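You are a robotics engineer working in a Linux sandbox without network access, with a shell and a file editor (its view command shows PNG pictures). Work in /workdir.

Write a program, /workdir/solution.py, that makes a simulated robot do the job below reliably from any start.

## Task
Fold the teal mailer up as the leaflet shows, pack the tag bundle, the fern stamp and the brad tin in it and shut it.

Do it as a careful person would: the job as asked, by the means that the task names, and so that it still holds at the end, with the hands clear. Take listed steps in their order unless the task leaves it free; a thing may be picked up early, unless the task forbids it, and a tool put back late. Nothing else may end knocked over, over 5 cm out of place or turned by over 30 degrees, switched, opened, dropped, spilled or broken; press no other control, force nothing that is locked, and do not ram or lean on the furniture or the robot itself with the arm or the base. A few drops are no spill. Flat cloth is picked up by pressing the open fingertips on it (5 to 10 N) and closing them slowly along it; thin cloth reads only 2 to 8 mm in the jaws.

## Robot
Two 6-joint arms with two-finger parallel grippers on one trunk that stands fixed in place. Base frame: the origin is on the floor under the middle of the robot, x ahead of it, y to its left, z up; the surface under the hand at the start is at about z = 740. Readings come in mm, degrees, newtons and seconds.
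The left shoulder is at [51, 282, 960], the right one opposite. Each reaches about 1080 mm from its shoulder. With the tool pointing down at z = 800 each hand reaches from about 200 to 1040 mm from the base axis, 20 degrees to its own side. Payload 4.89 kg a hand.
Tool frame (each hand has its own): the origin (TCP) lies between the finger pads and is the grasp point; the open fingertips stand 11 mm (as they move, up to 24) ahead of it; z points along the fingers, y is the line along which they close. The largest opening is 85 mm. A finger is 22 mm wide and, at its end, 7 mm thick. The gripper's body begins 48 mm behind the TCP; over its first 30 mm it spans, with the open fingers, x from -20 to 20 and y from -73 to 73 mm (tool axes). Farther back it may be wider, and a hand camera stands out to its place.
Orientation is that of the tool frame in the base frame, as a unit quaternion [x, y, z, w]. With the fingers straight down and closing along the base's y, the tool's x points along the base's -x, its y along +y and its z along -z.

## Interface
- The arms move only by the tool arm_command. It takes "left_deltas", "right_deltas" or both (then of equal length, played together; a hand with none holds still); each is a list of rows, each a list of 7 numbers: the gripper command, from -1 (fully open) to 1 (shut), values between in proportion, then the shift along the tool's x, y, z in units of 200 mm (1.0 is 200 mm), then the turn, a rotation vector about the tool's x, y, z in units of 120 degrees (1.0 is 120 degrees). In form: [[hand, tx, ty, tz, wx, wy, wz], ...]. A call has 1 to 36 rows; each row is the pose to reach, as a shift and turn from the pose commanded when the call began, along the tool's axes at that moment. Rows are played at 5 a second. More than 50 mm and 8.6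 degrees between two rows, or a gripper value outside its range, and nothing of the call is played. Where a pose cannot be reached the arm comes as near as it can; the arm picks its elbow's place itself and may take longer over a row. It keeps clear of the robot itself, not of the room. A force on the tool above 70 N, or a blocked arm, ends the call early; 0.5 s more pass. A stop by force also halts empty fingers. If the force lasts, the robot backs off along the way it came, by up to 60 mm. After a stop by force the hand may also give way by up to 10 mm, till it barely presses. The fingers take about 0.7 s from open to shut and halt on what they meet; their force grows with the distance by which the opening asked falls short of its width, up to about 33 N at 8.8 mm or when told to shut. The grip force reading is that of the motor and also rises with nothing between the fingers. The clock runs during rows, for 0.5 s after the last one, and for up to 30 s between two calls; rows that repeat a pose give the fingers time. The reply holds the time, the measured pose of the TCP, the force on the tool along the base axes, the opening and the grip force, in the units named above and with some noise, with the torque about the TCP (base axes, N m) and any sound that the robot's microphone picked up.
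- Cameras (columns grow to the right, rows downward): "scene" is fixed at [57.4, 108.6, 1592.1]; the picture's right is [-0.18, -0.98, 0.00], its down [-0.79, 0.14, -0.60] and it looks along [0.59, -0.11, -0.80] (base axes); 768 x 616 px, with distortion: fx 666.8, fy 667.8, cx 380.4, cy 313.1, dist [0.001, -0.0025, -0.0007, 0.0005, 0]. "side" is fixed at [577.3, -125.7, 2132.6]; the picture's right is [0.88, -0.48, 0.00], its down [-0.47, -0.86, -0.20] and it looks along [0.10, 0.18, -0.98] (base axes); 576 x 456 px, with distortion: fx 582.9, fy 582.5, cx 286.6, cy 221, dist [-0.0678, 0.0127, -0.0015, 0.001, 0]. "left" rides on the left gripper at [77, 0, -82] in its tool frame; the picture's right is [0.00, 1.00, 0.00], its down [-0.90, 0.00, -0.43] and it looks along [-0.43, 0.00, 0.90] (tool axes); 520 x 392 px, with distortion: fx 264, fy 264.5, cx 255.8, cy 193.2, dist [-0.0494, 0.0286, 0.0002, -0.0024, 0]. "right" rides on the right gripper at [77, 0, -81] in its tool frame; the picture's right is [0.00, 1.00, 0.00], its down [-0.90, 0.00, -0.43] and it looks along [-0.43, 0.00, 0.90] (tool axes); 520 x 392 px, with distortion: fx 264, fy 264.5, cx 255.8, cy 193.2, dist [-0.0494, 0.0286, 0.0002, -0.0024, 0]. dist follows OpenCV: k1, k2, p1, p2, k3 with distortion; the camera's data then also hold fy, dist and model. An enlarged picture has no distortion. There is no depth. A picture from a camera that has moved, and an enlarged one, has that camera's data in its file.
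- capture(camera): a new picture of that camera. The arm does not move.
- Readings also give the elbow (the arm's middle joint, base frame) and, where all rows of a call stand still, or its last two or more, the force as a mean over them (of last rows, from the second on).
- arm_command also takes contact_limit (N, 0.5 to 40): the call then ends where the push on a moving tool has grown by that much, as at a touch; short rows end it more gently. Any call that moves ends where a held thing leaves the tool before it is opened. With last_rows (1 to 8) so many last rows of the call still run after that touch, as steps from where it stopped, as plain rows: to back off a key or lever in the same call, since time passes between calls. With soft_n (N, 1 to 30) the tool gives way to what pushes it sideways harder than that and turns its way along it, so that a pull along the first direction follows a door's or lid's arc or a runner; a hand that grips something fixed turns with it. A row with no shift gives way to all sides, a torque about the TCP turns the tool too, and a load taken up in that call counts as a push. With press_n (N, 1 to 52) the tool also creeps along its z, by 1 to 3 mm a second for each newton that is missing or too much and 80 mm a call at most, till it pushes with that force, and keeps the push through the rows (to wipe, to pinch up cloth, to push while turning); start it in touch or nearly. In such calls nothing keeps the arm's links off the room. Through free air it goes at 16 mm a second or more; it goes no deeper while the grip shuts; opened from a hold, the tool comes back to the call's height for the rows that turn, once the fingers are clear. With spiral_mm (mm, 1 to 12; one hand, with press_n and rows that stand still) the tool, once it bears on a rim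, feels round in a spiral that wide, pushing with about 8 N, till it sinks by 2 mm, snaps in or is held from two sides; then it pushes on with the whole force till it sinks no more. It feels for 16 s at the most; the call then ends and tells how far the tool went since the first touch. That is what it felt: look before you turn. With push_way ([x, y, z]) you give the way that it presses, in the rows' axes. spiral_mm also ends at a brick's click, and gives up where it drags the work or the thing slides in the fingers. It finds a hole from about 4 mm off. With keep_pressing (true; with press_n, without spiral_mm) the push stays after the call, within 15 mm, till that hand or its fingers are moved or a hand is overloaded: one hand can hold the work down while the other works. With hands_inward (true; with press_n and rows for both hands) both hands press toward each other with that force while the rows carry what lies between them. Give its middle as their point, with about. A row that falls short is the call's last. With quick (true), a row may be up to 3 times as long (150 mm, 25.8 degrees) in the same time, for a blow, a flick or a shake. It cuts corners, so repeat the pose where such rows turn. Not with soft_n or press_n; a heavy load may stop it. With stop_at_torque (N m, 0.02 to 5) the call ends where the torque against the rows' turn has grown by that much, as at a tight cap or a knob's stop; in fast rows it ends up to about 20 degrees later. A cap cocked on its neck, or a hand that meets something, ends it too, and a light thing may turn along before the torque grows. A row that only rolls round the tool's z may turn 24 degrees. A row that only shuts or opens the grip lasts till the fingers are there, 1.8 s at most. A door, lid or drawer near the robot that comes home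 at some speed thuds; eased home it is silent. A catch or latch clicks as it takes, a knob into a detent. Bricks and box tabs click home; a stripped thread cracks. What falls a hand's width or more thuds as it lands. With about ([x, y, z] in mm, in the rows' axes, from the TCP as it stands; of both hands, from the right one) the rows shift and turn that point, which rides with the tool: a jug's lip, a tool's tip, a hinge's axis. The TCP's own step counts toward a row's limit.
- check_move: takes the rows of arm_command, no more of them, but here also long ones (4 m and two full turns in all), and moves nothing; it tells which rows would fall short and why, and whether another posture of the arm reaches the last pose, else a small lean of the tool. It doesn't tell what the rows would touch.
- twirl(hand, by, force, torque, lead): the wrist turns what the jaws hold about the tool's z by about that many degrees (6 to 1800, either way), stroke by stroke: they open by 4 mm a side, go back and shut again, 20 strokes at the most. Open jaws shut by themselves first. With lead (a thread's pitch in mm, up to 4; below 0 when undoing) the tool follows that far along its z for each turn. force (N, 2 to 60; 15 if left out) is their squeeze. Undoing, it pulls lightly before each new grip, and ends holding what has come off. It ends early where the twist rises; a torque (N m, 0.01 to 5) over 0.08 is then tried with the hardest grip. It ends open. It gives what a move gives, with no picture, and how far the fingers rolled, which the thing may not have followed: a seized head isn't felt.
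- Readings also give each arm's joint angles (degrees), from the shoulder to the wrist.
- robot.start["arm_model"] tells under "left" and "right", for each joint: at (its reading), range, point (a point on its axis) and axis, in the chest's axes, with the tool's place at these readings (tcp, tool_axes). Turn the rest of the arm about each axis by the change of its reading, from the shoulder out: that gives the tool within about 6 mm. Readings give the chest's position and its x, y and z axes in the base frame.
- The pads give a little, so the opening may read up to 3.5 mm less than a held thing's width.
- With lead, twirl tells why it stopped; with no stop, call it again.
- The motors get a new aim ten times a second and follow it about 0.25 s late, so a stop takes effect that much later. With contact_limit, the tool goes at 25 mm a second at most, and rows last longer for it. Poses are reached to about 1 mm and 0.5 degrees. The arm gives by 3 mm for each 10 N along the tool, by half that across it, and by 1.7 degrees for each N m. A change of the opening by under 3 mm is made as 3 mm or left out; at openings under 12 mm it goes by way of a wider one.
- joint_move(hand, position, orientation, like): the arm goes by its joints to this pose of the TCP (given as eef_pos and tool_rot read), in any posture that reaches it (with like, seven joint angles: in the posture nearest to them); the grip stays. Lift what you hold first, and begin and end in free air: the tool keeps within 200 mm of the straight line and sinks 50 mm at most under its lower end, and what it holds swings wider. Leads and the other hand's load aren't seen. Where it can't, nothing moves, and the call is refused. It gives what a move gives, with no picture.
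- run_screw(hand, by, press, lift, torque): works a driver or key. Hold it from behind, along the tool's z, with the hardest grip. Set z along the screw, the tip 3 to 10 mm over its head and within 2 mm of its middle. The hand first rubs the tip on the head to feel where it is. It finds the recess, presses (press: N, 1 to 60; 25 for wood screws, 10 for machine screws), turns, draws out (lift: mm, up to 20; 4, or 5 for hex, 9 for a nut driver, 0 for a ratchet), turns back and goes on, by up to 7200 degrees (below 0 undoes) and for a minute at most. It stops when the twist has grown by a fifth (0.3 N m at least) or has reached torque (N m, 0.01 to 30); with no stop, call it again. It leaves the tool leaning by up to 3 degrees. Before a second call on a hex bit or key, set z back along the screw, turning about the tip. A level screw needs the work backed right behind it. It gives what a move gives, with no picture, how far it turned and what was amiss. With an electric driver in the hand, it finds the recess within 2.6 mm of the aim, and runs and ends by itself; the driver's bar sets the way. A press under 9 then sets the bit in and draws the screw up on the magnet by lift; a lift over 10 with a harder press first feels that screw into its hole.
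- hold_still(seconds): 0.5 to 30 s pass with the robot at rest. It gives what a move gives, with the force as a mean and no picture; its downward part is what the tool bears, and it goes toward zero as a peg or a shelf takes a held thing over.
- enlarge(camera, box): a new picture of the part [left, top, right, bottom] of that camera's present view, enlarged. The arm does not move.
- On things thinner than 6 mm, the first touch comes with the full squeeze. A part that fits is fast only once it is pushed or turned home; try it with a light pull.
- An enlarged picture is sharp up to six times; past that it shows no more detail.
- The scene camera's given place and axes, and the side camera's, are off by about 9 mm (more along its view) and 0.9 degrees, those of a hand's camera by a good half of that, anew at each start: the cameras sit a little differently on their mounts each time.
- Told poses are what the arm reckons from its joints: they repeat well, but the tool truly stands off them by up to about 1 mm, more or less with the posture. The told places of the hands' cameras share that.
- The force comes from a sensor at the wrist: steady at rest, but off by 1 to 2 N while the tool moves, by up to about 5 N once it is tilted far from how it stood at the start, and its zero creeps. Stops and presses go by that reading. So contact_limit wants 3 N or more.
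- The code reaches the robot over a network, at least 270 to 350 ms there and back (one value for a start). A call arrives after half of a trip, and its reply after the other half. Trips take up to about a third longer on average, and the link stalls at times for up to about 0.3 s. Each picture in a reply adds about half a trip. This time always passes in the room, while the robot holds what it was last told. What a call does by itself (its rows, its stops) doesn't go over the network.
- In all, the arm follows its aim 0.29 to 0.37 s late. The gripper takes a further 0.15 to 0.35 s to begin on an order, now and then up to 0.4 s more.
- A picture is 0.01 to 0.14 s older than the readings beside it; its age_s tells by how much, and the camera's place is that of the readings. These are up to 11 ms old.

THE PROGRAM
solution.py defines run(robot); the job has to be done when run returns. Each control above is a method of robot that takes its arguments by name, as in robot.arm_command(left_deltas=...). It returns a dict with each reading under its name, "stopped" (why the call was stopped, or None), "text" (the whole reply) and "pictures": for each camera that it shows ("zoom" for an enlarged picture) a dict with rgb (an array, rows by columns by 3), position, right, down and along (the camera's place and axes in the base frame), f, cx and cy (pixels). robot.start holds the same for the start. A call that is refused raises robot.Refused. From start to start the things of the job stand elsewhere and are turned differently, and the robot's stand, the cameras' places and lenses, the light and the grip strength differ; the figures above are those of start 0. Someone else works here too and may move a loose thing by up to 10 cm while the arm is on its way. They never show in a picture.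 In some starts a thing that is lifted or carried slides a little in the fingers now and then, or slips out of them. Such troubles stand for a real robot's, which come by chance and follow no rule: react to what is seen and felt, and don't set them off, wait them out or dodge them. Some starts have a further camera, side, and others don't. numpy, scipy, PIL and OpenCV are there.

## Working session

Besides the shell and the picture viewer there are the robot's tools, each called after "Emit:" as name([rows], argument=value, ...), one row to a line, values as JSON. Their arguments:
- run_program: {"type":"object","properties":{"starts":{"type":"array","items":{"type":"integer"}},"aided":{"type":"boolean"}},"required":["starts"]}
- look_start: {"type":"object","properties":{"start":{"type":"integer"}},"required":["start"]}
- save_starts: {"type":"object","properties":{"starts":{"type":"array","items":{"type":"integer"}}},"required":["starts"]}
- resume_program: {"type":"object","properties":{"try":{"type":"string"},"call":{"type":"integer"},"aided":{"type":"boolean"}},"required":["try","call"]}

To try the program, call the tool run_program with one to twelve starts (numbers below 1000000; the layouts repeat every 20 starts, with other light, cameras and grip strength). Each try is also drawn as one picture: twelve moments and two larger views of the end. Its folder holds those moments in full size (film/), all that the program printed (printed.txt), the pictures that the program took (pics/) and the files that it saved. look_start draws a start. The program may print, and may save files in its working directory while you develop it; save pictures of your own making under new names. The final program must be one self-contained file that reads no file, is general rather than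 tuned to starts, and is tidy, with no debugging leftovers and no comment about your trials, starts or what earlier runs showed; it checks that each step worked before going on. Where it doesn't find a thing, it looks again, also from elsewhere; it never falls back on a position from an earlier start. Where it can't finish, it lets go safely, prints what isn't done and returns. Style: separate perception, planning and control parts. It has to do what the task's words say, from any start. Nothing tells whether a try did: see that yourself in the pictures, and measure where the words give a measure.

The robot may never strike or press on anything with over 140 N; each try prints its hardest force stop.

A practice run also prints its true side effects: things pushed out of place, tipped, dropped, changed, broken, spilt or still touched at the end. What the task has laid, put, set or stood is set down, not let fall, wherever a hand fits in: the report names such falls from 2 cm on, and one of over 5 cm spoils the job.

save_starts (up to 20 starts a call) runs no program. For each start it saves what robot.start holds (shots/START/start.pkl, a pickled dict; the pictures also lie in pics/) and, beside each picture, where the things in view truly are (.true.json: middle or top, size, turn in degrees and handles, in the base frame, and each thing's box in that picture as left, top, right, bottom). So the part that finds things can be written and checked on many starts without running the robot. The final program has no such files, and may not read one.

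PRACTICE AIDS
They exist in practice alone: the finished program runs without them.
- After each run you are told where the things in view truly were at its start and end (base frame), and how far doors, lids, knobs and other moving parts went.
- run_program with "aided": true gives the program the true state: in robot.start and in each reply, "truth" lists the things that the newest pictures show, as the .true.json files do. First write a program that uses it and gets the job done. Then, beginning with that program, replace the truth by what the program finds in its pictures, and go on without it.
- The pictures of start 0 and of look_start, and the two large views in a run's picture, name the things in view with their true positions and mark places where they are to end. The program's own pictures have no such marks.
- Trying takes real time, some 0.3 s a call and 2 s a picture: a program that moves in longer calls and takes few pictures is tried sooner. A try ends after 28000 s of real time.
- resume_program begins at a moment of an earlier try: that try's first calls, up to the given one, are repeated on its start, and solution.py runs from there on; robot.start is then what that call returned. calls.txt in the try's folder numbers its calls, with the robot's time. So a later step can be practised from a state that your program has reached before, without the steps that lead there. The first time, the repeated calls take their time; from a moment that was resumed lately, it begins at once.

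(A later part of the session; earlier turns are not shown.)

```bash
cd /workdir; cat dev/parts/p4*.py
```

```text
# ======================================================================================
# Control
# ======================================================================================

class Arms:
    """Moves the hands, and keeps their readings and the poses that they were last told."""

    def __init__(self, robot):
        self.robot, self.reply = robot, robot.start
        self.aim = {hand: self.measured(hand) for hand in HANDS}
        self.load = dict.fromkeys(HANDS, 0)
        self.clicks = 0

    def opening(self, hand):
        return float(np.clip(self.reply[f"{hand}_opening"], 0, OPEN))

    def measured(self, hand):
        return Pose(np.array(self.reply[f"{hand}_eef_pos"], float),
                    Rotation.from_quat(self.reply[f"{hand}_tool_rot"]).as_matrix(), self.opening(hand))

    def force(self, hand):
        return np.array(self.reply[f"{hand}_contact_force"], float)

    def balls(self, hand):
        joints = np.delete(np.array([self.reply[f"{hand}_joint angles"]], float), 2, axis=1)
        return body_balls(hand, joints, [self.opening(hand)])[0]

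    def settle(self, hand):
        """Take the measured pose for the one last told, as it is in free air and after a stop."""
        self.aim[hand] = self.measured(hand).opened(self.aim[hand].opening)

    def play(self, hand, poses, **options):
        """One row a pose. Returns whether a touch that was asked for ended it."""
        while poses:
            aim, batch = self.aim[hand], poses[:36]
            rows = [[1 - 2 * min(pose.opening, OPEN) / OPEN, *(pose.position - aim.position) @ aim.axes / 200,
                     *Rotation.from_matrix(aim.axes.T @ pose.axes).as_rotvec(degrees=True) / 120] for pose in batch]
            try:
                self.reply = self.robot.arm_command(**{f"{hand}_deltas": np.array(rows).tolist()}, **options)
            except self.robot.Refused as refusal:
                raise Trouble(f"the robot refused a move: {refusal}") from refusal
            self.clicks += "click" in self.reply["text"]
            stop, short = self.reply["stopped"], re.findall(r"short by ([\d.]+) mm", self.reply["text"])
            if not stop and max(map(float, short), default=0) > 6:
                self.aim[hand] = self.measured(hand).opened(batch[-1].opening)
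                raise Trouble(f"the {hand} hand fell short of its path")
            if not stop:
                self.aim[hand], poses = batch[-1], poses[36:]
                continue
            row = re.search(r"row (\d+)", stop)
            row = min(int(row.group(1)), len(batch)) - 1 if row else 0
            self.aim[hand] = self.measured(hand).opened(batch[row].opening)
            if "as much as was asked" in stop:
                return True
            if "left the tool" not in stop or self.load[hand]:
                raise Trouble(stop)
            poses = self.rows_to(self.aim[hand], poses[row], 10) + poses[row + 1:]
        return False

    @staticmethod
    def rows_to(start, goal, step):
        count = int(max(np.linalg.norm(goal.position - start.position) / step, start.angle_to(goal) / 8)) + 1
        return [start.toward(goal, (k + 1) / count) for k in range(count)]

    def move(self, hand, *poses, step=40, pause=0, **options):
        """Go through poses along straight lines, at most `step` mm a row, and stay for `pause` rows."""
        legs = zip((self.aim[hand], *poses), poses)
        rows = [row for start, goal in legs for row in self.rows_to(start, goal, step)]
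        return self.play(hand, rows + [poses[-1]] * pause, **options)

    def grip(self, hand, opening):
        """Set the fingers where the hand is, and return the opening that they come to."""
        self.move(hand, self.aim[hand].opened(opening), pause=3)
        return self.opening(hand)

    def press(self, hand, force):
        """Press straight down, and keep pressing till this hand is moved."""
        aim = self.aim[hand]
        self.play(hand, [aim] * 6, press_n=force, keep_pressing=True, push_way=(-UP @ aim.axes).tolist())
        self.settle(hand)
        if self.force(hand)[2] < force / 2 or aim.position[2] - self.aim[hand].position[2] > 14:
            raise Trouble(f"the {hand} hand found nothing to press on")

    def wait(self, seconds):
        self.reply = self.robot.hold_still(seconds=seconds)


class Eyes:
    """Takes pictures, and keeps what is known of the cameras' mounts."""

    def __init__(self, robot, arms):
        self.robot, self.arms, self.mounts = robot, arms, {}
        self.fixed = [camera for camera in robot.start["pictures"] if camera not in HANDS]

    def view(self, camera, reply):
        return View(camera, reply["pictures"][camera], np.vstack([self.arms.balls(hand) for hand in HANDS]), self.mounts)

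    def look(self, cameras=None):
        return [self.view(camera, self.robot.capture(camera=camera)) for camera in cameras or [*HANDS, *self.fixed]]


def sweep(start, end, step):
    return np.linspace(start, end, 2 + int(abs(end - start) / step))


def pinch(arms, hand, least, most):
    if not least < arms.grip(hand, 0) < most:
        raise Trouble(f"the {hand} hand closed to {arms.opening(hand):.1f} mm, which is not the card")


def pry_flap(arms, hand, flap, push, top, rigid):
    """Slide a fingertip over the table against a flap's edge, and lift the edge by friction to `top` degrees."""
    beyond = flap.length + 6
    arms.move(hand, flap.pose(beyond, 7), pause=2)
    zero = arms.force(hand)

    def force():
        felt = (arms.force(hand) - zero) @ flap.mailer.axes
        return np.array([felt @ flap.outward, felt[2]])

    arms.move(hand, flap.pose(beyond, 1), flap.pose(beyond, -3), pause=1)
    table = arms.measured(hand).position[2] - flap.pose(beyond, 0).position[2]
    depth = -3 + (force()[1] - 4.5) / 2.5
    radius = flap.length - push / 4
    slide = [flap.pose(out, depth) for out in flap.length + np.array([6, 4, 1, -1])]
    for _ in range(5):
        arms.move(hand, *slide, *[flap.pose(radius, depth)] * 2, flap.pose(radius, table - 0.5), pause=1)
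        if force()[0] > push - 1.5:
            break
        radius, slide = radius - min(3, (push - force()[0]) / 2.5), []
    else:
        raise Trouble("the fingertip did not meet the flap's edge")
    angles = [angle for angle in (0, 4, 9, 16, 24, 33, 42) if angle <= top]
    for start, end in zip(angles, angles[1:]):
        arms.move(hand, *(flap.pose(radius * cos(a), table + radius * sin(a)) for a in np.linspace(start, end, 3)))
        if force()[0] < 1:
            break
        if rigid or end < 12:
            radius -= np.clip((push - force() @ (cos(end), sin(end))) / 3, -1, 2)
    arms.move(hand, flap.pose(flap.length + 10, radius * sin(end)))
    if end < 30:
        raise Trouble("the flap's edge slipped off the fingertip")
    arms.move(hand, flap.scoop(flap.length + 12, 6))


def crease_flap(arms, hand, flap, dwell):
    """Get behind a pried flap and fold it far enough over that it springs back to upright."""
    arms.move(hand, *(flap.push(angle) for angle in sweep(15, flap.most, 5)))
    if dwell:
        arms.wait(dwell)
    arms.move(hand, *(flap.push(angle) for angle in sweep(flap.most, 70, 8)),
              flap.scoop(0.6 * flap.length + 8, flap.length + 15))


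def turn_fork(arms, hand, fork, dwell):
    now = fork.mailer.angle(fork.name)
    arms.move(hand, fork.pose(now, 38), step=15, pause=1)
    arms.grip(hand, 6)
    arms.move(hand, *(fork.pose(angle, 6) for angle in sweep(now, fork.most, 6)))
    if dwell:
        arms.wait(dwell)
    arms.move(hand, *(fork.pose(angle, 6) for angle in sweep(fork.most, fork.rest, 7)))


def right_front_wall(arms, hand, fork):
    """Tip the front wall in by its ear: over an ear that stands askew a side wall does not lock."""
    pinch(arms, hand, 1, 6)
    tipped = replace(fork, mailer=fork.mailer.folded({"front": fork.mailer.angle("front") + 9}))
    arms.move(hand, tipped.pose(fork.rest, 0), step=2, pause=10)


def leave_fork(arms, hand, fork):
    arms.grip(hand, 30)
    arms.move(hand, fork.pose(fork.rest, 30, 1))


def raise_back_wall(arms, hand, ear):
    """Leaves the hand pinching the ear and pressing the mailer down with it."""
    angle = ear.mailer.angle("back")
    for stroke, (*_, end, rest) in enumerate(ear.STROKES):
        if rest and angle > rest - 6:
            continue
        arms.move(hand, ear.pose(stroke, angle, 35).drawn_back(12), ear.pose(stroke, angle, 35), step=25)
        pinch(arms, hand, 1, 6)
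        arms.move(hand, *(ear.pose(stroke, a, 0) for a in sweep(angle, end, 5)))
        if rest:
            arms.move(hand, *(ear.pose(stroke, a, 0) for a in sweep(end, rest, 6)))
            arms.grip(hand, 35)
            arms.move(hand, arms.aim[hand].drawn_back(12))
            angle = rest
    arms.press(hand, 20)


def raise_side_flap(arms, hand, side):
    """Bend a pried side flap up so far that it stays aslant, and bring the hand out beside it."""
    arms.move(hand, *(side.push(angle) for angle in sweep(6, side.most, 4)))
    arms.move(hand, *(side.push(angle) for angle in sweep(side.most, 25, 7)))
    clear = arms.aim[hand].moved(side.mailer.vector(25 * side.outward))
    arms.move(hand, clear, clear.moved(60 * UP), side.over(*side.READY), pause=1)


def roll_side_wall(arms, hand, side):
    """Push the flap over the ears and down inside, and squeeze it flat."""
    arms.move(hand, side.over(*side.STANDING[0]))
    for waypoint in side.STANDING[1:] + side.WIPING:
        arms.move(hand, side.over(*waypoint), step=8, pause=1)
    for _ in range(3):
        for waypoint in side.FLATTENING:
            arms.move(hand, side.over(*waypoint), step=5, pause=2)
        if (squeezed := arms.opening(hand)) < 13:
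            break
    arms.move(hand, side.over(70, 27, 30), pause=2)
    arms.move(hand, side.over(70, 85, 30))
    if not 6 < squeezed < 13:
        raise Trouble(f"the side wall squeezed to {squeezed:.1f} mm, which is not three layers")


def seat_side_wall(arms, hand, side):
    """Press on the wall's top, so that its tab goes into the slot."""
    arms.move(hand, side.over(83, 85, 0), side.over(83, 85, 0), side.over(83, 76, 0))
    for height in (69, 65, 85):
        arms.move(hand, side.over(83, height, 0), pause=1)


def nudge_front_wall(arms, hand, side):
    """Push the front wall upright from outside."""
    for v, height in ((-80, 85), (-80, 50), (-61, 50), (-80, 50), (-80, 85)):
        arms.move(hand, side.over(70, height, 0, v=v), step=12, pause=2)


def squeeze_wing(arms, hand, squeeze):
    """The squeeze is brief, or the wing would set too far in."""
    for waypoint in squeeze.PATH[1:-1]:
        arms.move(hand, squeeze.pose(*waypoint), step=8, pause=1)
    arms.move(hand, *[squeeze.pose(*squeeze.PATH[-1])] * 6, squeeze.pose(52, 34, 6), step=15, pause=3)
    arms.move(hand, squeeze.pose(*squeeze.PATH[0]), step=15)


def shut_lid(arms, hand, lid):
    """Takes the lid on from where it stands."""
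    now = np.array([lid.mailer.angle("lid"), lid.mailer.angle("tuck")])
    poses = [lid.shutting(*row) for row in lid.SHUTTING if row[0] > now[0] - 8]
    if now[0] < 62:
        poses[:0] = [lid.tucking(*now, 8)] + [lid.tucking(*np.maximum(row, now)) for row in lid.TUCKING]
    arms.move(hand, poses[0].moved(25 * UP), step=20)
    for pose in poses:
        arms.move(hand, pose, step=5, pause=1)
    arms.move(hand, arms.aim[hand].moved(45 * UP), step=6)


def take_item(arms, hand, grip):
    arms.move(hand, grip.taking(30, grip.wide), step=25)
    if arms.move(hand, grip.taking(0, grip.wide), step=5, contact_limit=6):
        raise Trouble(f"the fingers met something on their way down to the {grip.name}")
    if not -5 < arms.grip(hand, grip.tight) - grip.width < 3:
        arms.grip(hand, grip.wide)
        raise Trouble(f"the fingers missed the {grip.name}")


def holds_item(arms, hand, grip):
    return arms.opening(hand) > grip.width - 6


def set_down(arms, hand, goal):
    """Lower what the hand holds till it touches, and return how far above the goal that is."""
    arms.move(hand, goal.moved(-2 * UP), step=5, contact_limit=5)
    return arms.measured(hand).position[2] - goal.position[2]


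def shove_item(arms, hand, grip):
    """Push a long item to the side of the tray, which leaves the middle to the others."""
    arms.move(hand, grip.shoving(-22, 85), pause=3)
    arms.move(hand, grip.shoving(-22, 0), step=20)
    arms.move(hand, grip.shoving(8.5, 0), step=4, pause=1)
    arms.move(hand, grip.shoving(2, 0), grip.shoving(2, 85), step=20)
```

```bash
cd /workdir; cat dev/parts/p5*.py
```

```text
# ======================================================================================
# The job
# ======================================================================================

class Lost(Exception):
    """The job cannot go on."""


class Job:
    """Looks, plans the next step, does it and looks again, till no step is left."""

    def __init__(self, robot):
        self.arms = Arms(robot)
        self.eyes = Eyes(robot, self.arms)
        self.scene = Scene()
        self.rng = np.random.default_rng(0)
        self.first_views = [self.eyes.view(camera, robot.start) for camera in robot.start["pictures"]]

    @property
    def mailer(self):
        return self.scene.mailer

    def note(self, **facts):
        self.scene = replace(self.scene, **facts)

    # ---- moving through free air

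    def route(self, hand, goal):
        arms = self.arms
        arms.settle(hand)
        return plan_route(self.scene, hand, arms.aim[hand], goal, arms.balls(other(hand)), arms.load[hand], self.rng)

    def travel(self, hand, goal):
        route = self.route(hand, goal)
        if route is None:
            raise Trouble(f"no free way for the {hand} hand")
        self.follow(hand, route)

    def follow(self, hand, route):
        self.arms.move(hand, *route, step=45, pause=1)
        self.arms.settle(hand)
        if np.linalg.norm(self.arms.aim[hand].position - route[-1].position) > 10:
            raise Trouble(f"the {hand} hand fell short of its goal")

    def arrange(self, goals):
        """Bring both hands to their goals, in whichever order the way is free."""
        for hand in goals:
            if route := self.route(hand, goals[hand]):
                self.follow(hand, route)
                return self.travel(other(hand), goals[other(hand)])
        self.travel("right", rest_poses()["right"])
        for hand in HANDS:
            self.travel(hand, goals[hand])

    def let_go(self, hand):
        """Let go of the card and lift the hand off it."""
        arms = self.arms
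        with suppress(Trouble):
            if arms.aim[hand].opening < 10 and arms.opening(hand) > 1:
                arms.grip(hand, 28)
            if arms.aim[hand].position[2] < TABLE_Z + 140:
                if lift := plan_lift(hand, arms.aim[hand], arms.balls(other(hand))):
                    arms.move(hand, lift[0], lift[-1], step=25)
        arms.settle(hand)

    # ---- looking

    def survey(self):
        """Find the mailer and the room, and learn from the flat blank how the cameras sit."""
        eyes = self.eyes
        for ahead, aside in ((380, 380), (450, 250), (300, 550)):
            self.arrange(rest_poses(ahead, aside))
            views = eyes.look()
            mailer = search_mailer(views, Mailer(550, 0, 0), 560, 180)
            mailer = fit_mailer(views, mailer, (), eyes.mounts, [*HANDS, *eyes.fixed], (16, 10, 5, 3))
            if overlap(views, mailer) < 0.85:
                eyes.mounts.clear()
                continue
            self.find_room(views + self.first_views, mailer)
            for roll, flip, distance in ((90, 1, 340), (90, -1, 260), (0, 1, 300)):
                self.arrange(plan_lookouts(self.scene, roll, [flip], distance))
                views += eyes.look(HANDS)
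            mailer = fit_mailer(views, mailer, (), eyes.mounts, [*HANDS, *eyes.fixed], (10, 5, 3, 2))
            if min(overlap([view], mailer) for view in views[-6:]) > 0.9:
                self.find_room(views + self.first_views, mailer)
                for name in ITEMS:
                    self.find_loose(name, views)
                return
        raise Lost("the mailer was not found")

    def find_room(self, views, mailer):
        for view in views:
            view.mount(self.eyes.mounts[view.camera])
        table = self.scene.table
        table = find_table(views, table, 80, 6) if table else find_table(views, Place(mailer.x, mailer.y, -90), 400, 90)
        self.note(mailer=mailer, table=table, leaflet=find_leaflet(views, table))

    def find_loose(self, name, views):
        """Where an item lies on the table; if these views do not show it, a hand looks from other places."""
        table = self.scene.table
        for x in (None, 200, 0, -200):
            if x is not None:
                spot = Mailer(0, 0, 0).at(table.place(x, -120, 0))
                plan = plan_pair(self.scene, [Lookout(spot, flip, azimuth, 0, 350) for azimuth in (-90, -135, 180, -45)
                                              for flip in FLIPS], standbys(self.mailer), [self.mailer], floor=BARE)
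                if plan.work:
                    with suppress(Trouble):
                        self.take_places(plan)
                views = self.eyes.look()
            place = name in self.scene.items and find_near(views, self.scene, name)
            if place := place or find_on_table(views, self.scene, name):
                self.scene = self.scene.with_item(name, place)
                return
        raise Lost(f"the {name} was not found")

    def locate(self, views, hinges=()):
        """Measure the mailer's place and some of its hinges; if it is not about where it was, search for it."""
        mailer = fit_mailer(views, self.mailer, hinges)
        if overlap(views, mailer) < 0.88:
            found = search_mailer(views, self.mailer, 144, 48)
            if found.distance(mailer) > 10 and overlap(views, found) > overlap(views, mailer):
                mailer = fit_mailer(views, found, hinges)
        self.note(mailer=self.mailer.at(mailer).folded({name: mailer.angle(name) for name in hinges}))

    def inspect(self, step):
        """Look the work over from both sides, to see what a step has left and where the items are."""
        with suppress(Trouble):
            self.arrange(plan_lookouts(self.scene))
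        views, outcomes = self.eyes.look(), step.outcomes() if step else [{}]
        self.note(mailer=likeliest(views, [self.mailer.folded(angles) for angles in outcomes] + [self.mailer]))
        self.locate(views, outcomes[0])
        if isinstance(step, Pack):
            if place := find_in_tray(views, self.scene, step.name):
                self.scene = self.scene.with_packed(step.name, self.mailer.local(place.origin)[:2])
            elif step.done(self.scene) and (place := find_on_table(views, self.scene, step.name)):
                self.scene = self.scene.with_item(step.name, place)
        for name in ITEMS:
            if name not in self.scene.packed:
                self.find_loose(name, views)

    def aimed(self, grip):
        """Look again from close by, and set a grip to where the mailer now lies."""
        self.locate(self.eyes.look())
        if self.mailer.distance(grip.mailer) > 25:
            raise Trouble("the mailer has moved")
        return replace(grip, mailer=self.mailer)

    # ---- the steps

    def take_places(self, plan):
        self.arrange({plan.hand: plan.work.key_poses()[0], other(plan.hand): plan.hold.key_poses()[0]})

    def hold_down(self, plan):
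        """Put the holding hand on the mailer, and return the working hand's grip for where it then lies."""
        hand, hold = other(plan.hand), self.aimed(plan.hold)
        if isinstance(hold, Pinch):
            self.arms.move(hand, hold.pose(30), step=20)
            pinch(self.arms, hand, 6, 13)
        else:
            self.arms.move(hand, hold.pose(12), hold.pose(4), step=25)
            self.arms.press(hand, hold.force)
        return self.aimed(plan.work)

    def fold_flap(self, plan):
        flap, front = self.hold_down(plan), isinstance(plan.step, FrontWall)
        if max(flap.mailer.angle(name) for name in plan.step.result) < 10:
            pry_flap(self.arms, plan.hand, flap, 8, 33 if front else 42, rigid=True)
        else:
            self.arms.move(plan.hand, flap.scoop(flap.length + 12, 60), flap.scoop(flap.length + 12, 6))
        crease_flap(self.arms, plan.hand, flap, 15 if front else 0)

    def fold_by_fork(self, plan):
        fork, ear = self.hold_down(plan), isinstance(plan.step, FrontEar)
        turn_fork(self.arms, plan.hand, fork, 15 if ear else 0)
        if ear:
            right_front_wall(self.arms, plan.hand, fork)
        leave_fork(self.arms, plan.hand, fork)

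    def fold_back_wall(self, plan):
        raise_back_wall(self.arms, plan.hand, self.hold_down(plan))
        hand = other(plan.hand)
        self.let_go(hand)
        self.note(mailer=self.mailer.folded({"back": 89}))
        side = SideGrip.on(self.mailer, plan.step.side)
        self.travel(hand, side.key_poses()[0])
        self.roll_in(hand, self.aimed(side))

    def fold_side_wall(self, plan):
        self.roll_in(plan.hand, self.hold_down(plan))

    def roll_in(self, hand, side):
        arms, clicks = self.arms, self.arms.clicks
        if self.mailer.angle(("outer", side.side)) < 15:
            pry_flap(arms, hand, side, 4.5, 42, rigid=False)
            raise_side_flap(arms, hand, side)
            self.note(mailer=self.mailer.folded(side_wall(side.side, RAISED)))
        else:
            self.travel(hand, side.over(*side.READY))
        side = self.aimed(side)
        roll_side_wall(arms, hand, side)
        seat_side_wall(arms, hand, side)
        if arms.clicks == clicks:
            nudge_front_wall(arms, hand, side)
            seat_side_wall(arms, hand, side)
        if arms.clicks == clicks:
            raise Trouble("the side wall's tab did not click home")

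    def crease_wing(self, plan):
        squeeze_wing(self.arms, plan.hand, self.hold_down(plan))

    def shut(self, plan):
        shut_lid(self.arms, plan.hand, self.hold_down(plan))

    def slide(self, plan):
        arms, hand, slide = self.arms, plan.hand, self.aimed(plan.work)
        arms.move(hand, slide.pose(32), step=20)
        pinch(arms, hand, 1, 6)
        arms.move(hand, *slide.along(0)[1:], step=10, pause=1)
        self.note(mailer=self.mailer.at(slide.places[-1]))

    def pack(self, plan):
        arms, hand, grip, name = self.arms, plan.hand, plan.work, plan.step.name
        seen = find_near(self.eyes.look([hand]), self.scene, name)
        if not seen:
            self.scene = self.scene.without(name)
            raise Trouble(f"the {name} has moved")
        twist = 0 if seen.face.round else wrap(2 * (seen.yaw - self.scene.items[name].yaw)) / 2
        grip = replace(grip, pick=Place(seen.x, seen.y, grip.pick.yaw + twist))
        take_item(arms, hand, grip)
        self.scene, arms.load[hand] = self.scene.without(name), grip.length
        try:
            self.put_in(hand, grip)
        except Trouble:
            self.put_back(hand, grip)
            raise
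        finally:
            arms.load[hand] = 0
            if name not in self.scene.packed:
                self.scene = self.scene.with_item(name, seen)

    def put_in(self, hand, grip):
        arms = self.arms
        if carry := plan_carry(self.scene, hand, grip, arms.balls(other(hand)), self.rng):
            arms.move(hand, *carry, step=32, pause=1)
        else:
            arms.move(hand, grip.taking(90, grip.tight), step=20)
            self.travel(hand, grip.putting(90, grip.tight))
        grip = self.aimed(grip)
        arms.move(hand, grip.putting(82, grip.tight))
        if not holds_item(arms, hand, grip):
            raise Trouble(f"the {grip.name} slipped out of the fingers")
        if set_down(arms, hand, grip.putting(0, grip.tight)) > 28:
            arms.move(hand, grip.putting(90, grip.tight), step=20)
            raise Trouble(f"the {grip.name} met something on its way into the tray")
        arms.load[hand] = 0
        arms.grip(hand, grip.loose)
        self.scene = self.scene.with_packed(grip.name, grip.berth.spot)
        arms.move(hand, grip.putting(90, grip.loose), step=20)
        if grip.berth.lengthwise:
            shove_item(arms, hand, grip)

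    def put_back(self, hand, grip):
        """Set an item that is still in the fingers down where it was taken from, or else where the hand is."""
        arms = self.arms
        if arms.load[hand] and holds_item(arms, hand, grip):
            with suppress(Trouble):
                self.travel(hand, grip.taking(90, grip.tight))
            height = arms.aim[hand].position[2] - grip.taking(0, grip.tight).position[2]
            set_down(arms, hand, arms.aim[hand].moved(-height * UP))
            arms.load[hand] = 0
            arms.grip(hand, grip.wide)

    def do(self, plan):
        routine = {FrontWall: self.fold_flap, BackEar: self.fold_flap, FrontEar: self.fold_by_fork,
                   BackWall: self.fold_back_wall, SideWall: self.fold_side_wall, Pack: self.pack,
                   Wing: self.fold_by_fork, WingCrease: self.crease_wing, Tuck: self.fold_by_fork,
                   Shut: self.shut}.get(type(plan.step), self.slide)
        try:
            self.take_places(plan)
            routine(plan)
        except Trouble as trouble:
            print(f"trouble with '{plan.step or 'slide the mailer'}': {trouble}")
        for hand in (plan.hand, other(plan.hand)):
            self.let_go(hand)
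        self.inspect(plan.step)

    def work(self):
        attempts = Counter()
        while due_stages(self.scene):
            plan = plan_next(self.scene, self.rng)
            if plan.slack < BARE:
                raise Lost("there is no room for the next step")
            attempts[str(plan.step)] += 1
            if attempts[str(plan.step)] > (5 if plan.step else 12):
                raise Lost(f"'{plan.step}' keeps failing")
            self.do(plan)


def run(robot):
    job = Job(robot)
    try:
        job.survey()
        job.work()
        print("The mailer is folded, packed and shut.")
    except (Lost, Trouble, robot.Refused) as reason:
        stages = due_stages(job.scene) if job.mailer else STAGES
        print(f"Stopped: {reason}. Not done:", "; ".join(str(stage[0]) for stage in stages))
```

```bash
cd /workdir; sed -n 365,465p dev/parts/p3*.py
```

```text
    def works(self, scene):
        return [FlapGrip(scene.mailer, flip, np.array([self.side * 45, -HALF_DEPTH, 0]), -V, WALL, 156) for flip in FLIPS]

    def holds(self, mailer):
        return presses(mailer, self.side, (-35, -50), (36,), (130, 110, 150, 90))

    def shapes(self, mailer):
        return [mailer.folded({"front": angle}) for angle in (88, 145)]


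class FrontEar(Step):
    words = "fold the {} front ear in"
    result = property(lambda self: {("front ear", self.side): 87})

    def works(self, scene):
        return [Fork(scene.mailer, flip, ("front ear", self.side), (self.side * 121, -81.5, 0), -V, 150, 88)
                for flip in FLIPS]

    def holds(self, mailer):
        return presses(mailer, self.side, (-30, -50), (30, 45), (150, 180, 120))


class BackEar(Step):
    words = "crease the {} back ear"
    result = property(lambda self: {("back ear", self.side): 89})

    def works(self, scene):
        return [FlapGrip(scene.mailer, flip, np.array([self.side * EAR_HINGE, 80, 0]), self.side * U, EAR, 168)
                for flip in FLIPS]

    def holds(self, mailer):
        return presses(mailer, self.side, (-30, -50), (60, 45), (180, 150, 210, 120))


class BackWall(Step):
    """The back wall springs back, so one hand keeps it up till the other has locked it with a side wall."""
    words = "raise the back wall and roll a side wall in"
    result = property(lambda self: {"back": 90, **side_wall(self.side)})

    def done(self, scene):
        return any(SideWall(side).done(scene) for side in SIDES)

    def outcomes(self):
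        return [self.result] + [{"back": back, **side_wall(self.side, shape)}
                                for back in range(0, 90, 8) for shape in (FLAT, RAISED, SPRUNG)]

    def works(self, scene):
        return [BackEarGrip(scene.mailer, 1, -self.side)]

    def holds(self, mailer):
        return [Press(mailer, flip, (self.side * 135, 0), 90 - 90 * self.side, lean) for lean in (20, 10) for flip in FLIPS]

    def shapes(self, mailer):
        return [mailer.folded({"back": angle}) for angle in (50, 88)]


class SideWall(Step):
    words = "roll the {} side wall in"
    result = property(lambda self: side_wall(self.side))

    def outcomes(self):
        return [side_wall(self.side, shape) for shape in (LOCKED, FLAT, RAISED, SPRUNG)]

    def works(self, scene):
        return [SideGrip.on(scene.mailer, self.side)]

    def holds(self, mailer):
        return [Pinch(mailer, 1, (-self.side * 84.7, -20, 22), -U)]


@dataclass(frozen=True)
class Pack(Step):
    name: str
    result = {}

    def __str__(self):
        return f"pack the {self.name}"

    def done(self, scene):
        return self.name in scene.packed

    def after(self, scene):
        return scene.with_packed(self.name, min(ITEMS[self.name].berths, key=scene.taken).spot)

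    def works(self, scene):
        item = scene.items[self.name]
        return [ItemGrip(scene.mailer, 1, self.name, item.face.size, berth,
                         item.place(0, 0, angle - 90 * berth.lengthwise), slant, scene.taken(berth))
                for slant in (0, 6, 12) for berth in ITEMS[self.name].berths
                for angle in range(0, 360, 30 if item.face.round else 180)]

    def holds(self, mailer):
        return standbys(mailer)


class LidStep(Step):
    def holds(self, mailer):
        return rim_presses(mailer, -self.side)
```

```bash
cd /workdir; cat dev/parts/p2*.py
```

```text
# ======================================================================================
# Perception
# ======================================================================================

class View:
    """An undistorted picture, what is teal in it, and where the robot may hide something."""

    def __init__(self, camera, picture, robot_balls, mounts):
        self.camera = camera
        self.focal = np.array([picture["f"], picture.get("fy", picture["f"])], float)
        self.middle = np.array([picture["cx"], picture["cy"]], float)
        lens = np.array([[self.focal[0], 0, self.middle[0]], [0, self.focal[1], self.middle[1]], [0, 0, 1]])
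        self.height, self.width = picture["rgb"].shape[:2]
        maps = cv2.initUndistortRectifyMap(lens, np.array(picture.get("dist", np.zeros(5)), float), None, lens,
                                           (self.width, self.height), cv2.CV_32FC1)
        self.rgb = cv2.remap(np.ascontiguousarray(picture["rgb"]), *maps, cv2.INTER_LINEAR,
                             borderMode=cv2.BORDER_REPLICATE).astype(np.float32)
        self.told_position = np.array(picture["position"], float)
        self.told_axes = np.array([picture["right"], picture["down"], picture["along"]], float)
        self.mount(mounts.get(camera, np.zeros(6)))
        red, green, blue = cv2.split(cv2.GaussianBlur(self.rgb, (0, 0), 0.8))
        self.greenness = green - red
        self.teal = (green > 1.3 * red + 4) & (blue < 1.15 * green) & (blue > 0.65 * green)
        self.hidden = self.cover(robot_balls) & ~self.teal

    def mount(self, error):
        """Correct the camera's told place by a turn and a shift in its own frame."""
        self.axes = Rotation.from_rotvec(np.radians(error[:3])).as_matrix() @ self.told_axes
        self.position = self.told_position + error[3:] @ self.told_axes

    def project(self, points):
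        seen = (points - self.position) @ self.axes.T
        return seen[..., :2] / np.maximum(seen[..., 2:], 5.0) * self.focal + self.middle

    def back_project(self, pixels, z):
        """The points at height z that pixels show."""
        flat = (np.asarray(pixels, float) - self.middle) / self.focal
        rays = np.concatenate([flat, np.ones_like(flat[..., :1])], -1) @ self.axes
        return self.position + rays * (z - self.position[2]) / np.minimum(rays[..., 2:], -1e-3)

    def shows(self, pixels, border=0):
        return ((pixels >= border) & (pixels <= np.array([self.width, self.height]) - 1 - border)).all(-1)

    def sample(self, image, pixels, order=0):
        return ndimage.map_coordinates(image, [pixels[..., 1], pixels[..., 0]], order=order, mode="nearest")

    def fill(self, polygons):
        mask = np.zeros((self.height, self.width), np.uint8)
        for polygon in polygons:
            corners = np.clip(self.project(polygon), -2e4, 2e4) * 16
            cv2.fillConvexPoly(mask, cv2.convexHull(corners.astype(np.int32)), 1, shift=4)
        return mask > 0

    def cover(self, balls):
        """The part of the picture that balls cover, with a margin."""
        ring = np.array([heading(a)[:2] for a in range(0, 360, 30)])
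        discs = []
        for *centre, radius in balls:
            sight = centre - self.position
            if sight @ self.axes[2] > 0.5 * radius and np.linalg.norm(sight) > 1.5 * radius:
                right = unit(np.cross(self.axes[1], sight))
                discs.append(centre + (1.15 * radius + 2) * ring @ np.array([right, np.cross(unit(sight), right)]))
        return self.fill(discs)

    def read(self, image, points, outside=0.0):
        """The values of an image of this view where it shows a 2-D array of points."""
        pixels = self.project(points).astype(np.float32)
        return cv2.remap(image.astype(np.float32, copy=False), pixels[..., 0], pixels[..., 1], cv2.INTER_LINEAR,
                         borderValue=outside)

    def vote(self, mask):
        """+1 where a mask holds, -1 where it does not, 0 where the robot may be in the way."""
        return np.where(self.hidden, 0, np.where(mask, 1, -1)).astype(np.float32)


def level_grid(x, y, half_size, step):
    """Points on the table's plane in a square about (x, y)."""
    ticks = np.arange(-half_size, half_size + step / 2, step)
    return np.array([(x + dx, y + dy, TABLE_Z) for dx in ticks for dy in ticks])


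def search(score, place, half_size, half_turn, steps):
    """The best place within a window and its score, on ever finer grids of (mm, degrees).

    score(origins, axes) rates a set of places that are turned alike.
    """
    for step, turn_step in steps:
        origins = level_grid(place.x, place.y, half_size, step)
        yaws = place.yaw + np.arange(-half_turn, half_turn + turn_step / 2, turn_step)
        scores = np.array([score(origins, turn(UP, yaw)) for yaw in yaws])
        row, column = np.unravel_index(scores.argmax(), scores.shape)
        place = place.at(Place(*origins[column, :2], wrap(yaws[row])))
        half_size, half_turn = 1.5 * step, min(half_turn, turn_step)
    return place, scores.max()


def template_score(evidence):
    """A score for `search` from (view, image, points of the template, their weights)."""
    def score(origins, axes):
        return sum(view.read(image, origins[:, None] + points @ axes.T) @ weights
                   for view, image, points, weights in evidence)
    return score


# ---- the mailer ----------------------------------------------------------------------

def edge_samples(outline, spacing=6.0):
    """Points along an outline, and its direction there."""
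    points, directions = [], []
    for a, b in zip(outline, np.roll(outline, -1, axis=0)):
        count = int(np.linalg.norm(b - a) / spacing)
        points += [a + (b - a) * (k + 0.5) / count for k in range(count)]
        directions += [unit(b - a)] * count
    return np.array(points), np.array(directions)


def area_samples(outline, spacing=22.0):
    low, high = outline.min(0), outline.max(0)
    counts = np.round((high - low)[:2] / spacing).astype(int)
    points = [low + (high - low) * ((i + 0.5) / counts[0], (j + 0.5) / counts[1], 0)
              for i in range(counts[0]) for j in range(counts[1])]
    points = np.reshape(points, (-1, 3))
    return points[outside_by(points[:, :2], outline[:, :2]) < 0]


EDGE_SAMPLES = {name: edge_samples(outline) for name, outline in OUTLINES.items()}
AREA_SAMPLES = {name: area_samples(outline) for name, outline in OUTLINES.items()}


def near_faces(view, mailer):
    """For each panel the offset from its mid-plane to the face that the camera sees."""
    return {name: UP * CARD / 2 * np.sign(frame.local(view.position)[2]) for name, frame in mailer.panels.items()}


def silhouette(view, mailer):
    faces = near_faces(view, mailer)
    return view.fill(frame.point(OUTLINES[name] + faces[name]) for name, frame in mailer.panels.items())


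def overlap(views, mailer):
    """How well the model's silhouette agrees with the teal around it: 1 if wholly, 0 if not at all."""
    both = either = 0
    for view in views:
        model = silhouette(view, mailer)
        around = cv2.dilate(model.view(np.uint8), np.ones((15, 15), np.uint8)) > 0
        both += (model & view.teal).sum()
        either += ((model | view.teal) & around & ~view.hidden).sum()
    return both / max(either, 1)


def search_mailer(views, mailer, half_size, half_turn):
    """The place within a window at which most of the model falls on teal."""
    shape = mailer.local(np.vstack([frame.point(AREA_SAMPLES[name]) for name, frame in mailer.panels.items()]))
    shape = shape[::max(1, len(shape) // 120)]
    score = template_score([(view, view.vote(view.teal), shape, np.ones(len(shape))) for view in views])
    return search(score, mailer, half_size, half_turn, [(16, 6), (4, 1.5)])[0]


def likeliest(views, models):
    """The model with most teal, and least else, in its silhouette; where the pictures do not tell, the first or last."""
    votes = [view.vote(view.teal) for view in views]
    scores = [sum(vote[silhouette(view, model)].sum() for view, vote in zip(views, votes)) for model in models]
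    scores[0] += 150
    scores[-1] += 100
    return models[np.argmax(scores)]


def match_edges(view, mailer, reach):
    """Pair points on the model's silhouette with the nearest teal boundary within `reach` pixels."""
    faces = near_faces(view, mailer)
    mask = silhouette(view, mailer)
    offsets = np.arange(-reach - 3.0, reach + 3.1, 0.5)
    matches = []
    for name, frame in mailer.panels.items():
        local, directions = EDGE_SAMPLES[name]
        local = local + faces[name]
        pixels = view.project(frame.point(local))
        tangents = view.project(frame.point(local + directions)) - pixels
        normals = tangents[:, ::-1] * (1, -1) / np.maximum(np.linalg.norm(tangents, axis=1), 1e-6)[:, None]
        ahead, behind = (np.array([view.sample(mask, pixels + s * k * normals) for k in (2, 3, 5)]) for s in SIDES[::-1])
        normals = np.where(ahead[0, :, None], -normals, normals)
        on_rim = (ahead[:2].all(0) & ~behind.any(0)) | (behind[:2].all(0) & ~ahead.any(0))
        lines = pixels[:, None] + offsets[:, None] * normals[:, None]
        profile = view.sample(view.greenness, lines, order=1)
        teal = view.sample(view.teal, lines)
        drop = (profile[:, :-12] - profile[:, 12:]) * (teal[:, :-12] & ~teal[:, 12:])
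        slope = (profile[:, 4:-8] - profile[:, 8:-4]) * (drop > 10) * np.exp(-(offsets[6:-6] / (2 * reach)) ** 2)
        window = slope.argmax(1)[:, None] + np.arange(13)
        step = np.take_along_axis(profile, window, 1)
        share = np.clip((step - step[:, -1:]) / np.maximum(step[:, :1] - step[:, -1:], 1), 0, 1)
        found = offsets[window[:, 0]] + 0.5 * (share.sum(1) - 0.5)
        unseen = np.take_along_axis(view.sample(view.hidden, lines), window, 1).any(1)
        good = on_rim & (slope.max(1) > 3) & ~unseen & view.shows(pixels + found[:, None] * normals, 4)
        if good.any():
            matches.append((name, local[good], normals[good], dot(pixels, normals)[good] + found[good]))
    return matches


def fit_mailer(views, mailer, unsure=(), mounts=None, cameras=(), reaches=(10, 5, 3)):
    """Fit the model's silhouette to the pictures by its place, its loose hinges and the mounts of some cameras.

    The hinges named as `unsure` give more readily than the others.
    """
    hinges = mailer.loose_hinges()
    mount_spread = np.array([0.6, 0.6, 0.6, 6.0, 6.0, 6.0])
    first = 3 + len(hinges)
    values = np.concatenate([[mailer.x, mailer.y, mailer.yaw], [mailer.angle(name) for name in hinges],
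                             *(mounts.get(camera, np.zeros(6)) for camera in cameras)])
    prior = np.concatenate([values[:first], np.zeros(6 * len(cameras))])
    spread = np.concatenate([[20.0, 20.0, 10.0], [2.5 if name in unsure else 1.0 for name in hinges],
                             np.tile(mount_spread, len(cameras))])

    def model(values):
        for camera, error in zip(cameras, values[first:].reshape(-1, 6)):
            mounts[camera] = error.copy()
        for view in views:
            if view.camera in cameras:
                view.mount(mounts[view.camera])
        return Mailer(*values[:3], {**mailer.angles, **dict(zip(hinges, values[3:first]))})

    def misfit(values, matches, scale):
        frames = model(values).panels
        errors = [dot(view.project(frames[name].point(local)), normals) - found
                  for view, found_here in zip(views, matches) for name, local, normals, found in found_here]
        tamed = [np.sign(error) * scale * np.sqrt(np.log1p((error / scale) ** 2)) for error in errors]
        return np.concatenate(tamed + [(values - prior) / spread])

    for reach in reaches:
        mailer = model(values)
        matches = [match_edges(view, mailer, reach) for view in views]
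        values = least_squares(misfit, values, args=(matches, reach / 4), x_scale=spread, max_nfev=10).x
    return model(values)


# ---- the room and the items ----------------------------------------------------------

def find_table(views, near, half_size, half_turn):
    """The table's top, which is bluer than the floor, the wall and the bench around it."""
    rim, directions = edge_samples(np.column_stack([TABLE_OUTLINE, np.zeros(4)]), 45)
    blues = [np.where(view.hidden | view.teal, np.nan, np.log(view.rgb[..., 2] + 10)) for view in views]

    def contrast(gap):
        def score(origins, axes):
            inner, outer = (origins[:, None] + (rim + s * gap * np.cross(UP, directions)) @ axes.T for s in (1, -1))
            steps = [view.read(blue, inner, np.nan) - view.read(blue, outer, np.nan) for view, blue in zip(views, blues)]
            return np.nansum(np.clip(steps, -0.1, 0.4), axis=(0, 2))
        return score

    table = search(contrast(14), near, half_size, half_turn, [(16, 2)])[0]
    table = search(contrast(4), table, 24, 2, [(4, 0.5)])[0]
    return table if table.local(np.zeros(3))[1] < 0 else table.place(0, 0, 180)


def find_leaflet(views, table):
    """The middle of the leaflet's foot, from its three rows of three green drawings on bare paper."""
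    drawn = [(a + da, b + db) for a in (-135, 0, 135) for b in (54, 138, 222) for da in (-18, 18) for db in (-12, 12)]
    bare = [(a, b) for a in (-198, -70, 70, 198) for b in (30, 75, 120, 160, 250)]
    bare += [(a, b) for a in (-160, -110, -25, 25, 110, 160) for b in (4, 285)]
    points = np.array([(a, b * cos(LEAFLET_SLOPE), b * sin(LEAFLET_SLOPE)) for a, b in drawn + bare])
    weights = np.array([1.0] * len(drawn) + [-1.0] * len(bare))
    score = template_score([(view, view.vote(view.greenness > 0), points, weights) for view in views])
    return search(score, table, 350, 40, [(12, 4), (3, 1)])[0]


def colour_masks(view, table, near):
    """Where a view shows the colours of the items' tops, with the table's colour taken as white.

    Only brightness tells a top from the sides under it, so there is one set of masks for each depth of shade.
    The tin's bare bottom has the table's colour; it shows as a plain patch within a rim.
    """
    ground = level_grid(table.x, table.y, 500, 10)
    pixels = view.project(ground[outside_by(table.local(ground)[:, :2], TABLE_OUTLINE) < -10])
    pixels = pixels[view.shows(pixels) & ~view.sample(view.hidden | view.teal, pixels)].astype(int)
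    colours = view.rgb[pixels[:, 1], pixels[:, 0]] if len(pixels) > 20 else np.full((1, 3), np.inf)
    white = np.median(colours[colours[:, 2] >= np.median(colours[:, 2])], axis=0)
    red, green, blue = cv2.split(cv2.GaussianBlur(view.rgb / white.astype(np.float32), (0, 0), 0.7))
    hues = {"buff": ((blue < 0.87 * green) & (red > 0.95 * green) & (red < 1.33 * green), 0.5),
            "pink": ((red > 1.33 * green) & (blue > 0.85 * green) & (blue < 1.25 * green), 0.33),
            "red": ((red > 1.7 * green) & (blue < 1.1 * green), 0.2),
            "purple": ((blue > 1.22 * green) & (red > 1.1 * green), 0.2)}
    slope = np.hypot(*np.gradient(cv2.GaussianBlur(np.log(view.rgb.mean(-1) + 20), (0, 0), 0.8)))
    spread = 1 + 2 * int(1.5 * view.focal[0] / np.linalg.norm(view.position - near.origin))
    rims = cv2.dilate((slope > 0.017).view(np.uint8), np.ones((spread, spread), np.uint8)) > 0
    plain = ~(rims | view.teal | hues["red"][0] | hues["pink"][0] | hues["purple"][0])
    return [{"plain": plain, **{colour: hue & (green > light * least) for colour, (hue, least) in hues.items()}}
            for light in (1.0, 0.75, 0.55)]


def item_template(face, spacing, height):
    """For each patch its colour, points on and around it, and weights: 1 in all on the patches, -1 around them."""
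    patches = []
    for colour, outline in face.patches:
        low, high = np.min(outline, axis=0) - 6, np.max(outline, axis=0) + 6
        counts = np.round((high - low) / spacing).astype(int)
        points = low + (np.indices(counts).reshape(2, -1).T + 0.5) / counts * (high - low)
        points = points[outside_by(points, outline) < 6]
        patches.append((colour, np.column_stack([points, np.full(len(points), height + face.size[2])]),
                        np.clip(-outside_by(points, outline) * 2 / spacing, -1, 1)))
    weights = np.concatenate([weights for _, _, weights in patches])
    on, around = weights[weights > 0].sum(), -weights[weights < 0].sum()
    return [(colour, points, weights / np.where(weights > 0, on, around)) for colour, points, weights in patches]


class ItemFinder:
    """Finds items in the parts of some views that `sights` leaves free, on something of a given height."""

    def __init__(self, views, sights, table, near, height):
        self.views, self.near, self.height = views, near, height
        self.masks = [[{colour: np.where(sight & ~view.hidden, mask, 0.5 * (colour == "plain")).astype(np.float32)
                        for colour, mask in shade.items()} for shade in colour_masks(view, table, near)]
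                      for view, sight in zip(views, sights)]

    def likeness(self, face, spacing):
        """A function that tells for each view how well it shows a face at a set of places."""
        template = item_template(face, spacing, self.height)
        scores = [[template_score([(view, shade[colour], points, weights) for colour, points, weights in template])
                   for shade in masks] for view, masks in zip(self.views, self.masks)]
        return lambda *places: np.array([np.max([score(*places) for score in view], axis=0) for view in scores])

    def match(self, face, half_size):
        """The best place for a face, and its likeness there in each view."""
        coarse, fine = self.likeness(face, 7), self.likeness(face, 2.5)
        middle_colour, middle = face.patches[0][0], np.array([[0, 0, self.height + face.size[2]]])
        coloured = template_score([(view, masks[-1][middle_colour], middle, np.ones(1))
                                   for view, masks in zip(self.views, self.masks)])

        def rough(origins, axes):
            scores = np.zeros(len(origins))
            if (likely := coloured(origins, axes) > 0.5).any():
                scores[likely] = (coarse(origins[likely], axes) ** 3).sum(0)
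            return scores

        half_turn = 0 if face.round else 180
        place = search(rough, Lying(0, 0, 0, face).at(self.near), half_size, half_turn, [(6, 15)])[0]
        guesses = [place, place.at(place.place(2 * face.mark, 0, 180))] if face.mark else [place]
        place = max((search(lambda *places: fine(*places).sum(0), guess, 6, half_turn / 15, [(2, 4), (0.5, 1)])
                     for guess in guesses), key=lambda found: found[1])[0]
        return place, fine(place.origin[None], place.axes)[:, 0]

    def find(self, faces, half_size, witnesses=2):
        """How and where an item lies within a window, or None; so many views have to show it."""
        best, most = None, 0.0
        for face in faces:
            place, likeness = self.match(face, half_size)
            ItemFinder.log.append((face, place, likeness))
            if np.sum(likeness > 0.5) >= witnesses and (likeness ** 2).sum() > most:
                best, most = place, (likeness ** 2).sum()
            if face is faces[0] and np.sum(likeness > 0.7) >= 2:
                break
        return best
    log = []


def table_finder(views, scene, name, near):
    """For an item on the table: the leaflet, the mailer and the other items are left out of sight."""
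    top = scene.table.point([(x - 4 * np.sign(x), y - 4 * np.sign(y), 0) for x, y in TABLE_OUTLINE])
    leaflet = scene.leaflet.point([(s * (LEAFLET_SIZE[0] / 2 + 8), -5, 0) + up * leaning(V, 90 - LEAFLET_SLOPE)
                                   for s in SIDES for up in (0, LEAFLET_SIZE[1] + 8)])
    bodies = [leaflet, *(item.corners(5) for item in scene.without(name).items.values())]
    if scene.packed:
        bodies.append(tray_rim(scene.mailer))
    return ItemFinder(views, [view.fill([top]) & ~view.fill(bodies) for view in views], scene.table, near, 0)


def tray_rim(mailer):
    return mailer.point([(u, v, WALL) for u, v in rectangle(-SIDE_HINGE, -HALF_DEPTH, SIDE_HINGE, HALF_DEPTH)])


def find_near(views, scene, name):
    """An item's place, if it still lies about where it did."""
    last = scene.items[name]
    return table_finder(views, scene, name, last).find([last.face], 18, witnesses=1)


def find_on_table(views, scene, name):
    return table_finder(views, scene, name, scene.table).find(ITEMS[name].faces, 500)


def find_in_tray(views, scene, name):
    """An item's place in the tray, apart from the items that were packed before it."""
    found = {}
    for sought in ITEMS:
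        bodies = [item.corners(5) + CARD * UP for item in found.values() if item]
        sights = [view.fill([tray_rim(scene.mailer)]) & ~view.fill(bodies) for view in views]
        found[sought] = ItemFinder(views, sights, scene.table, scene.mailer, CARD).find(ITEMS[sought].faces, 66)
        if sought == name:
            return found[name]
```

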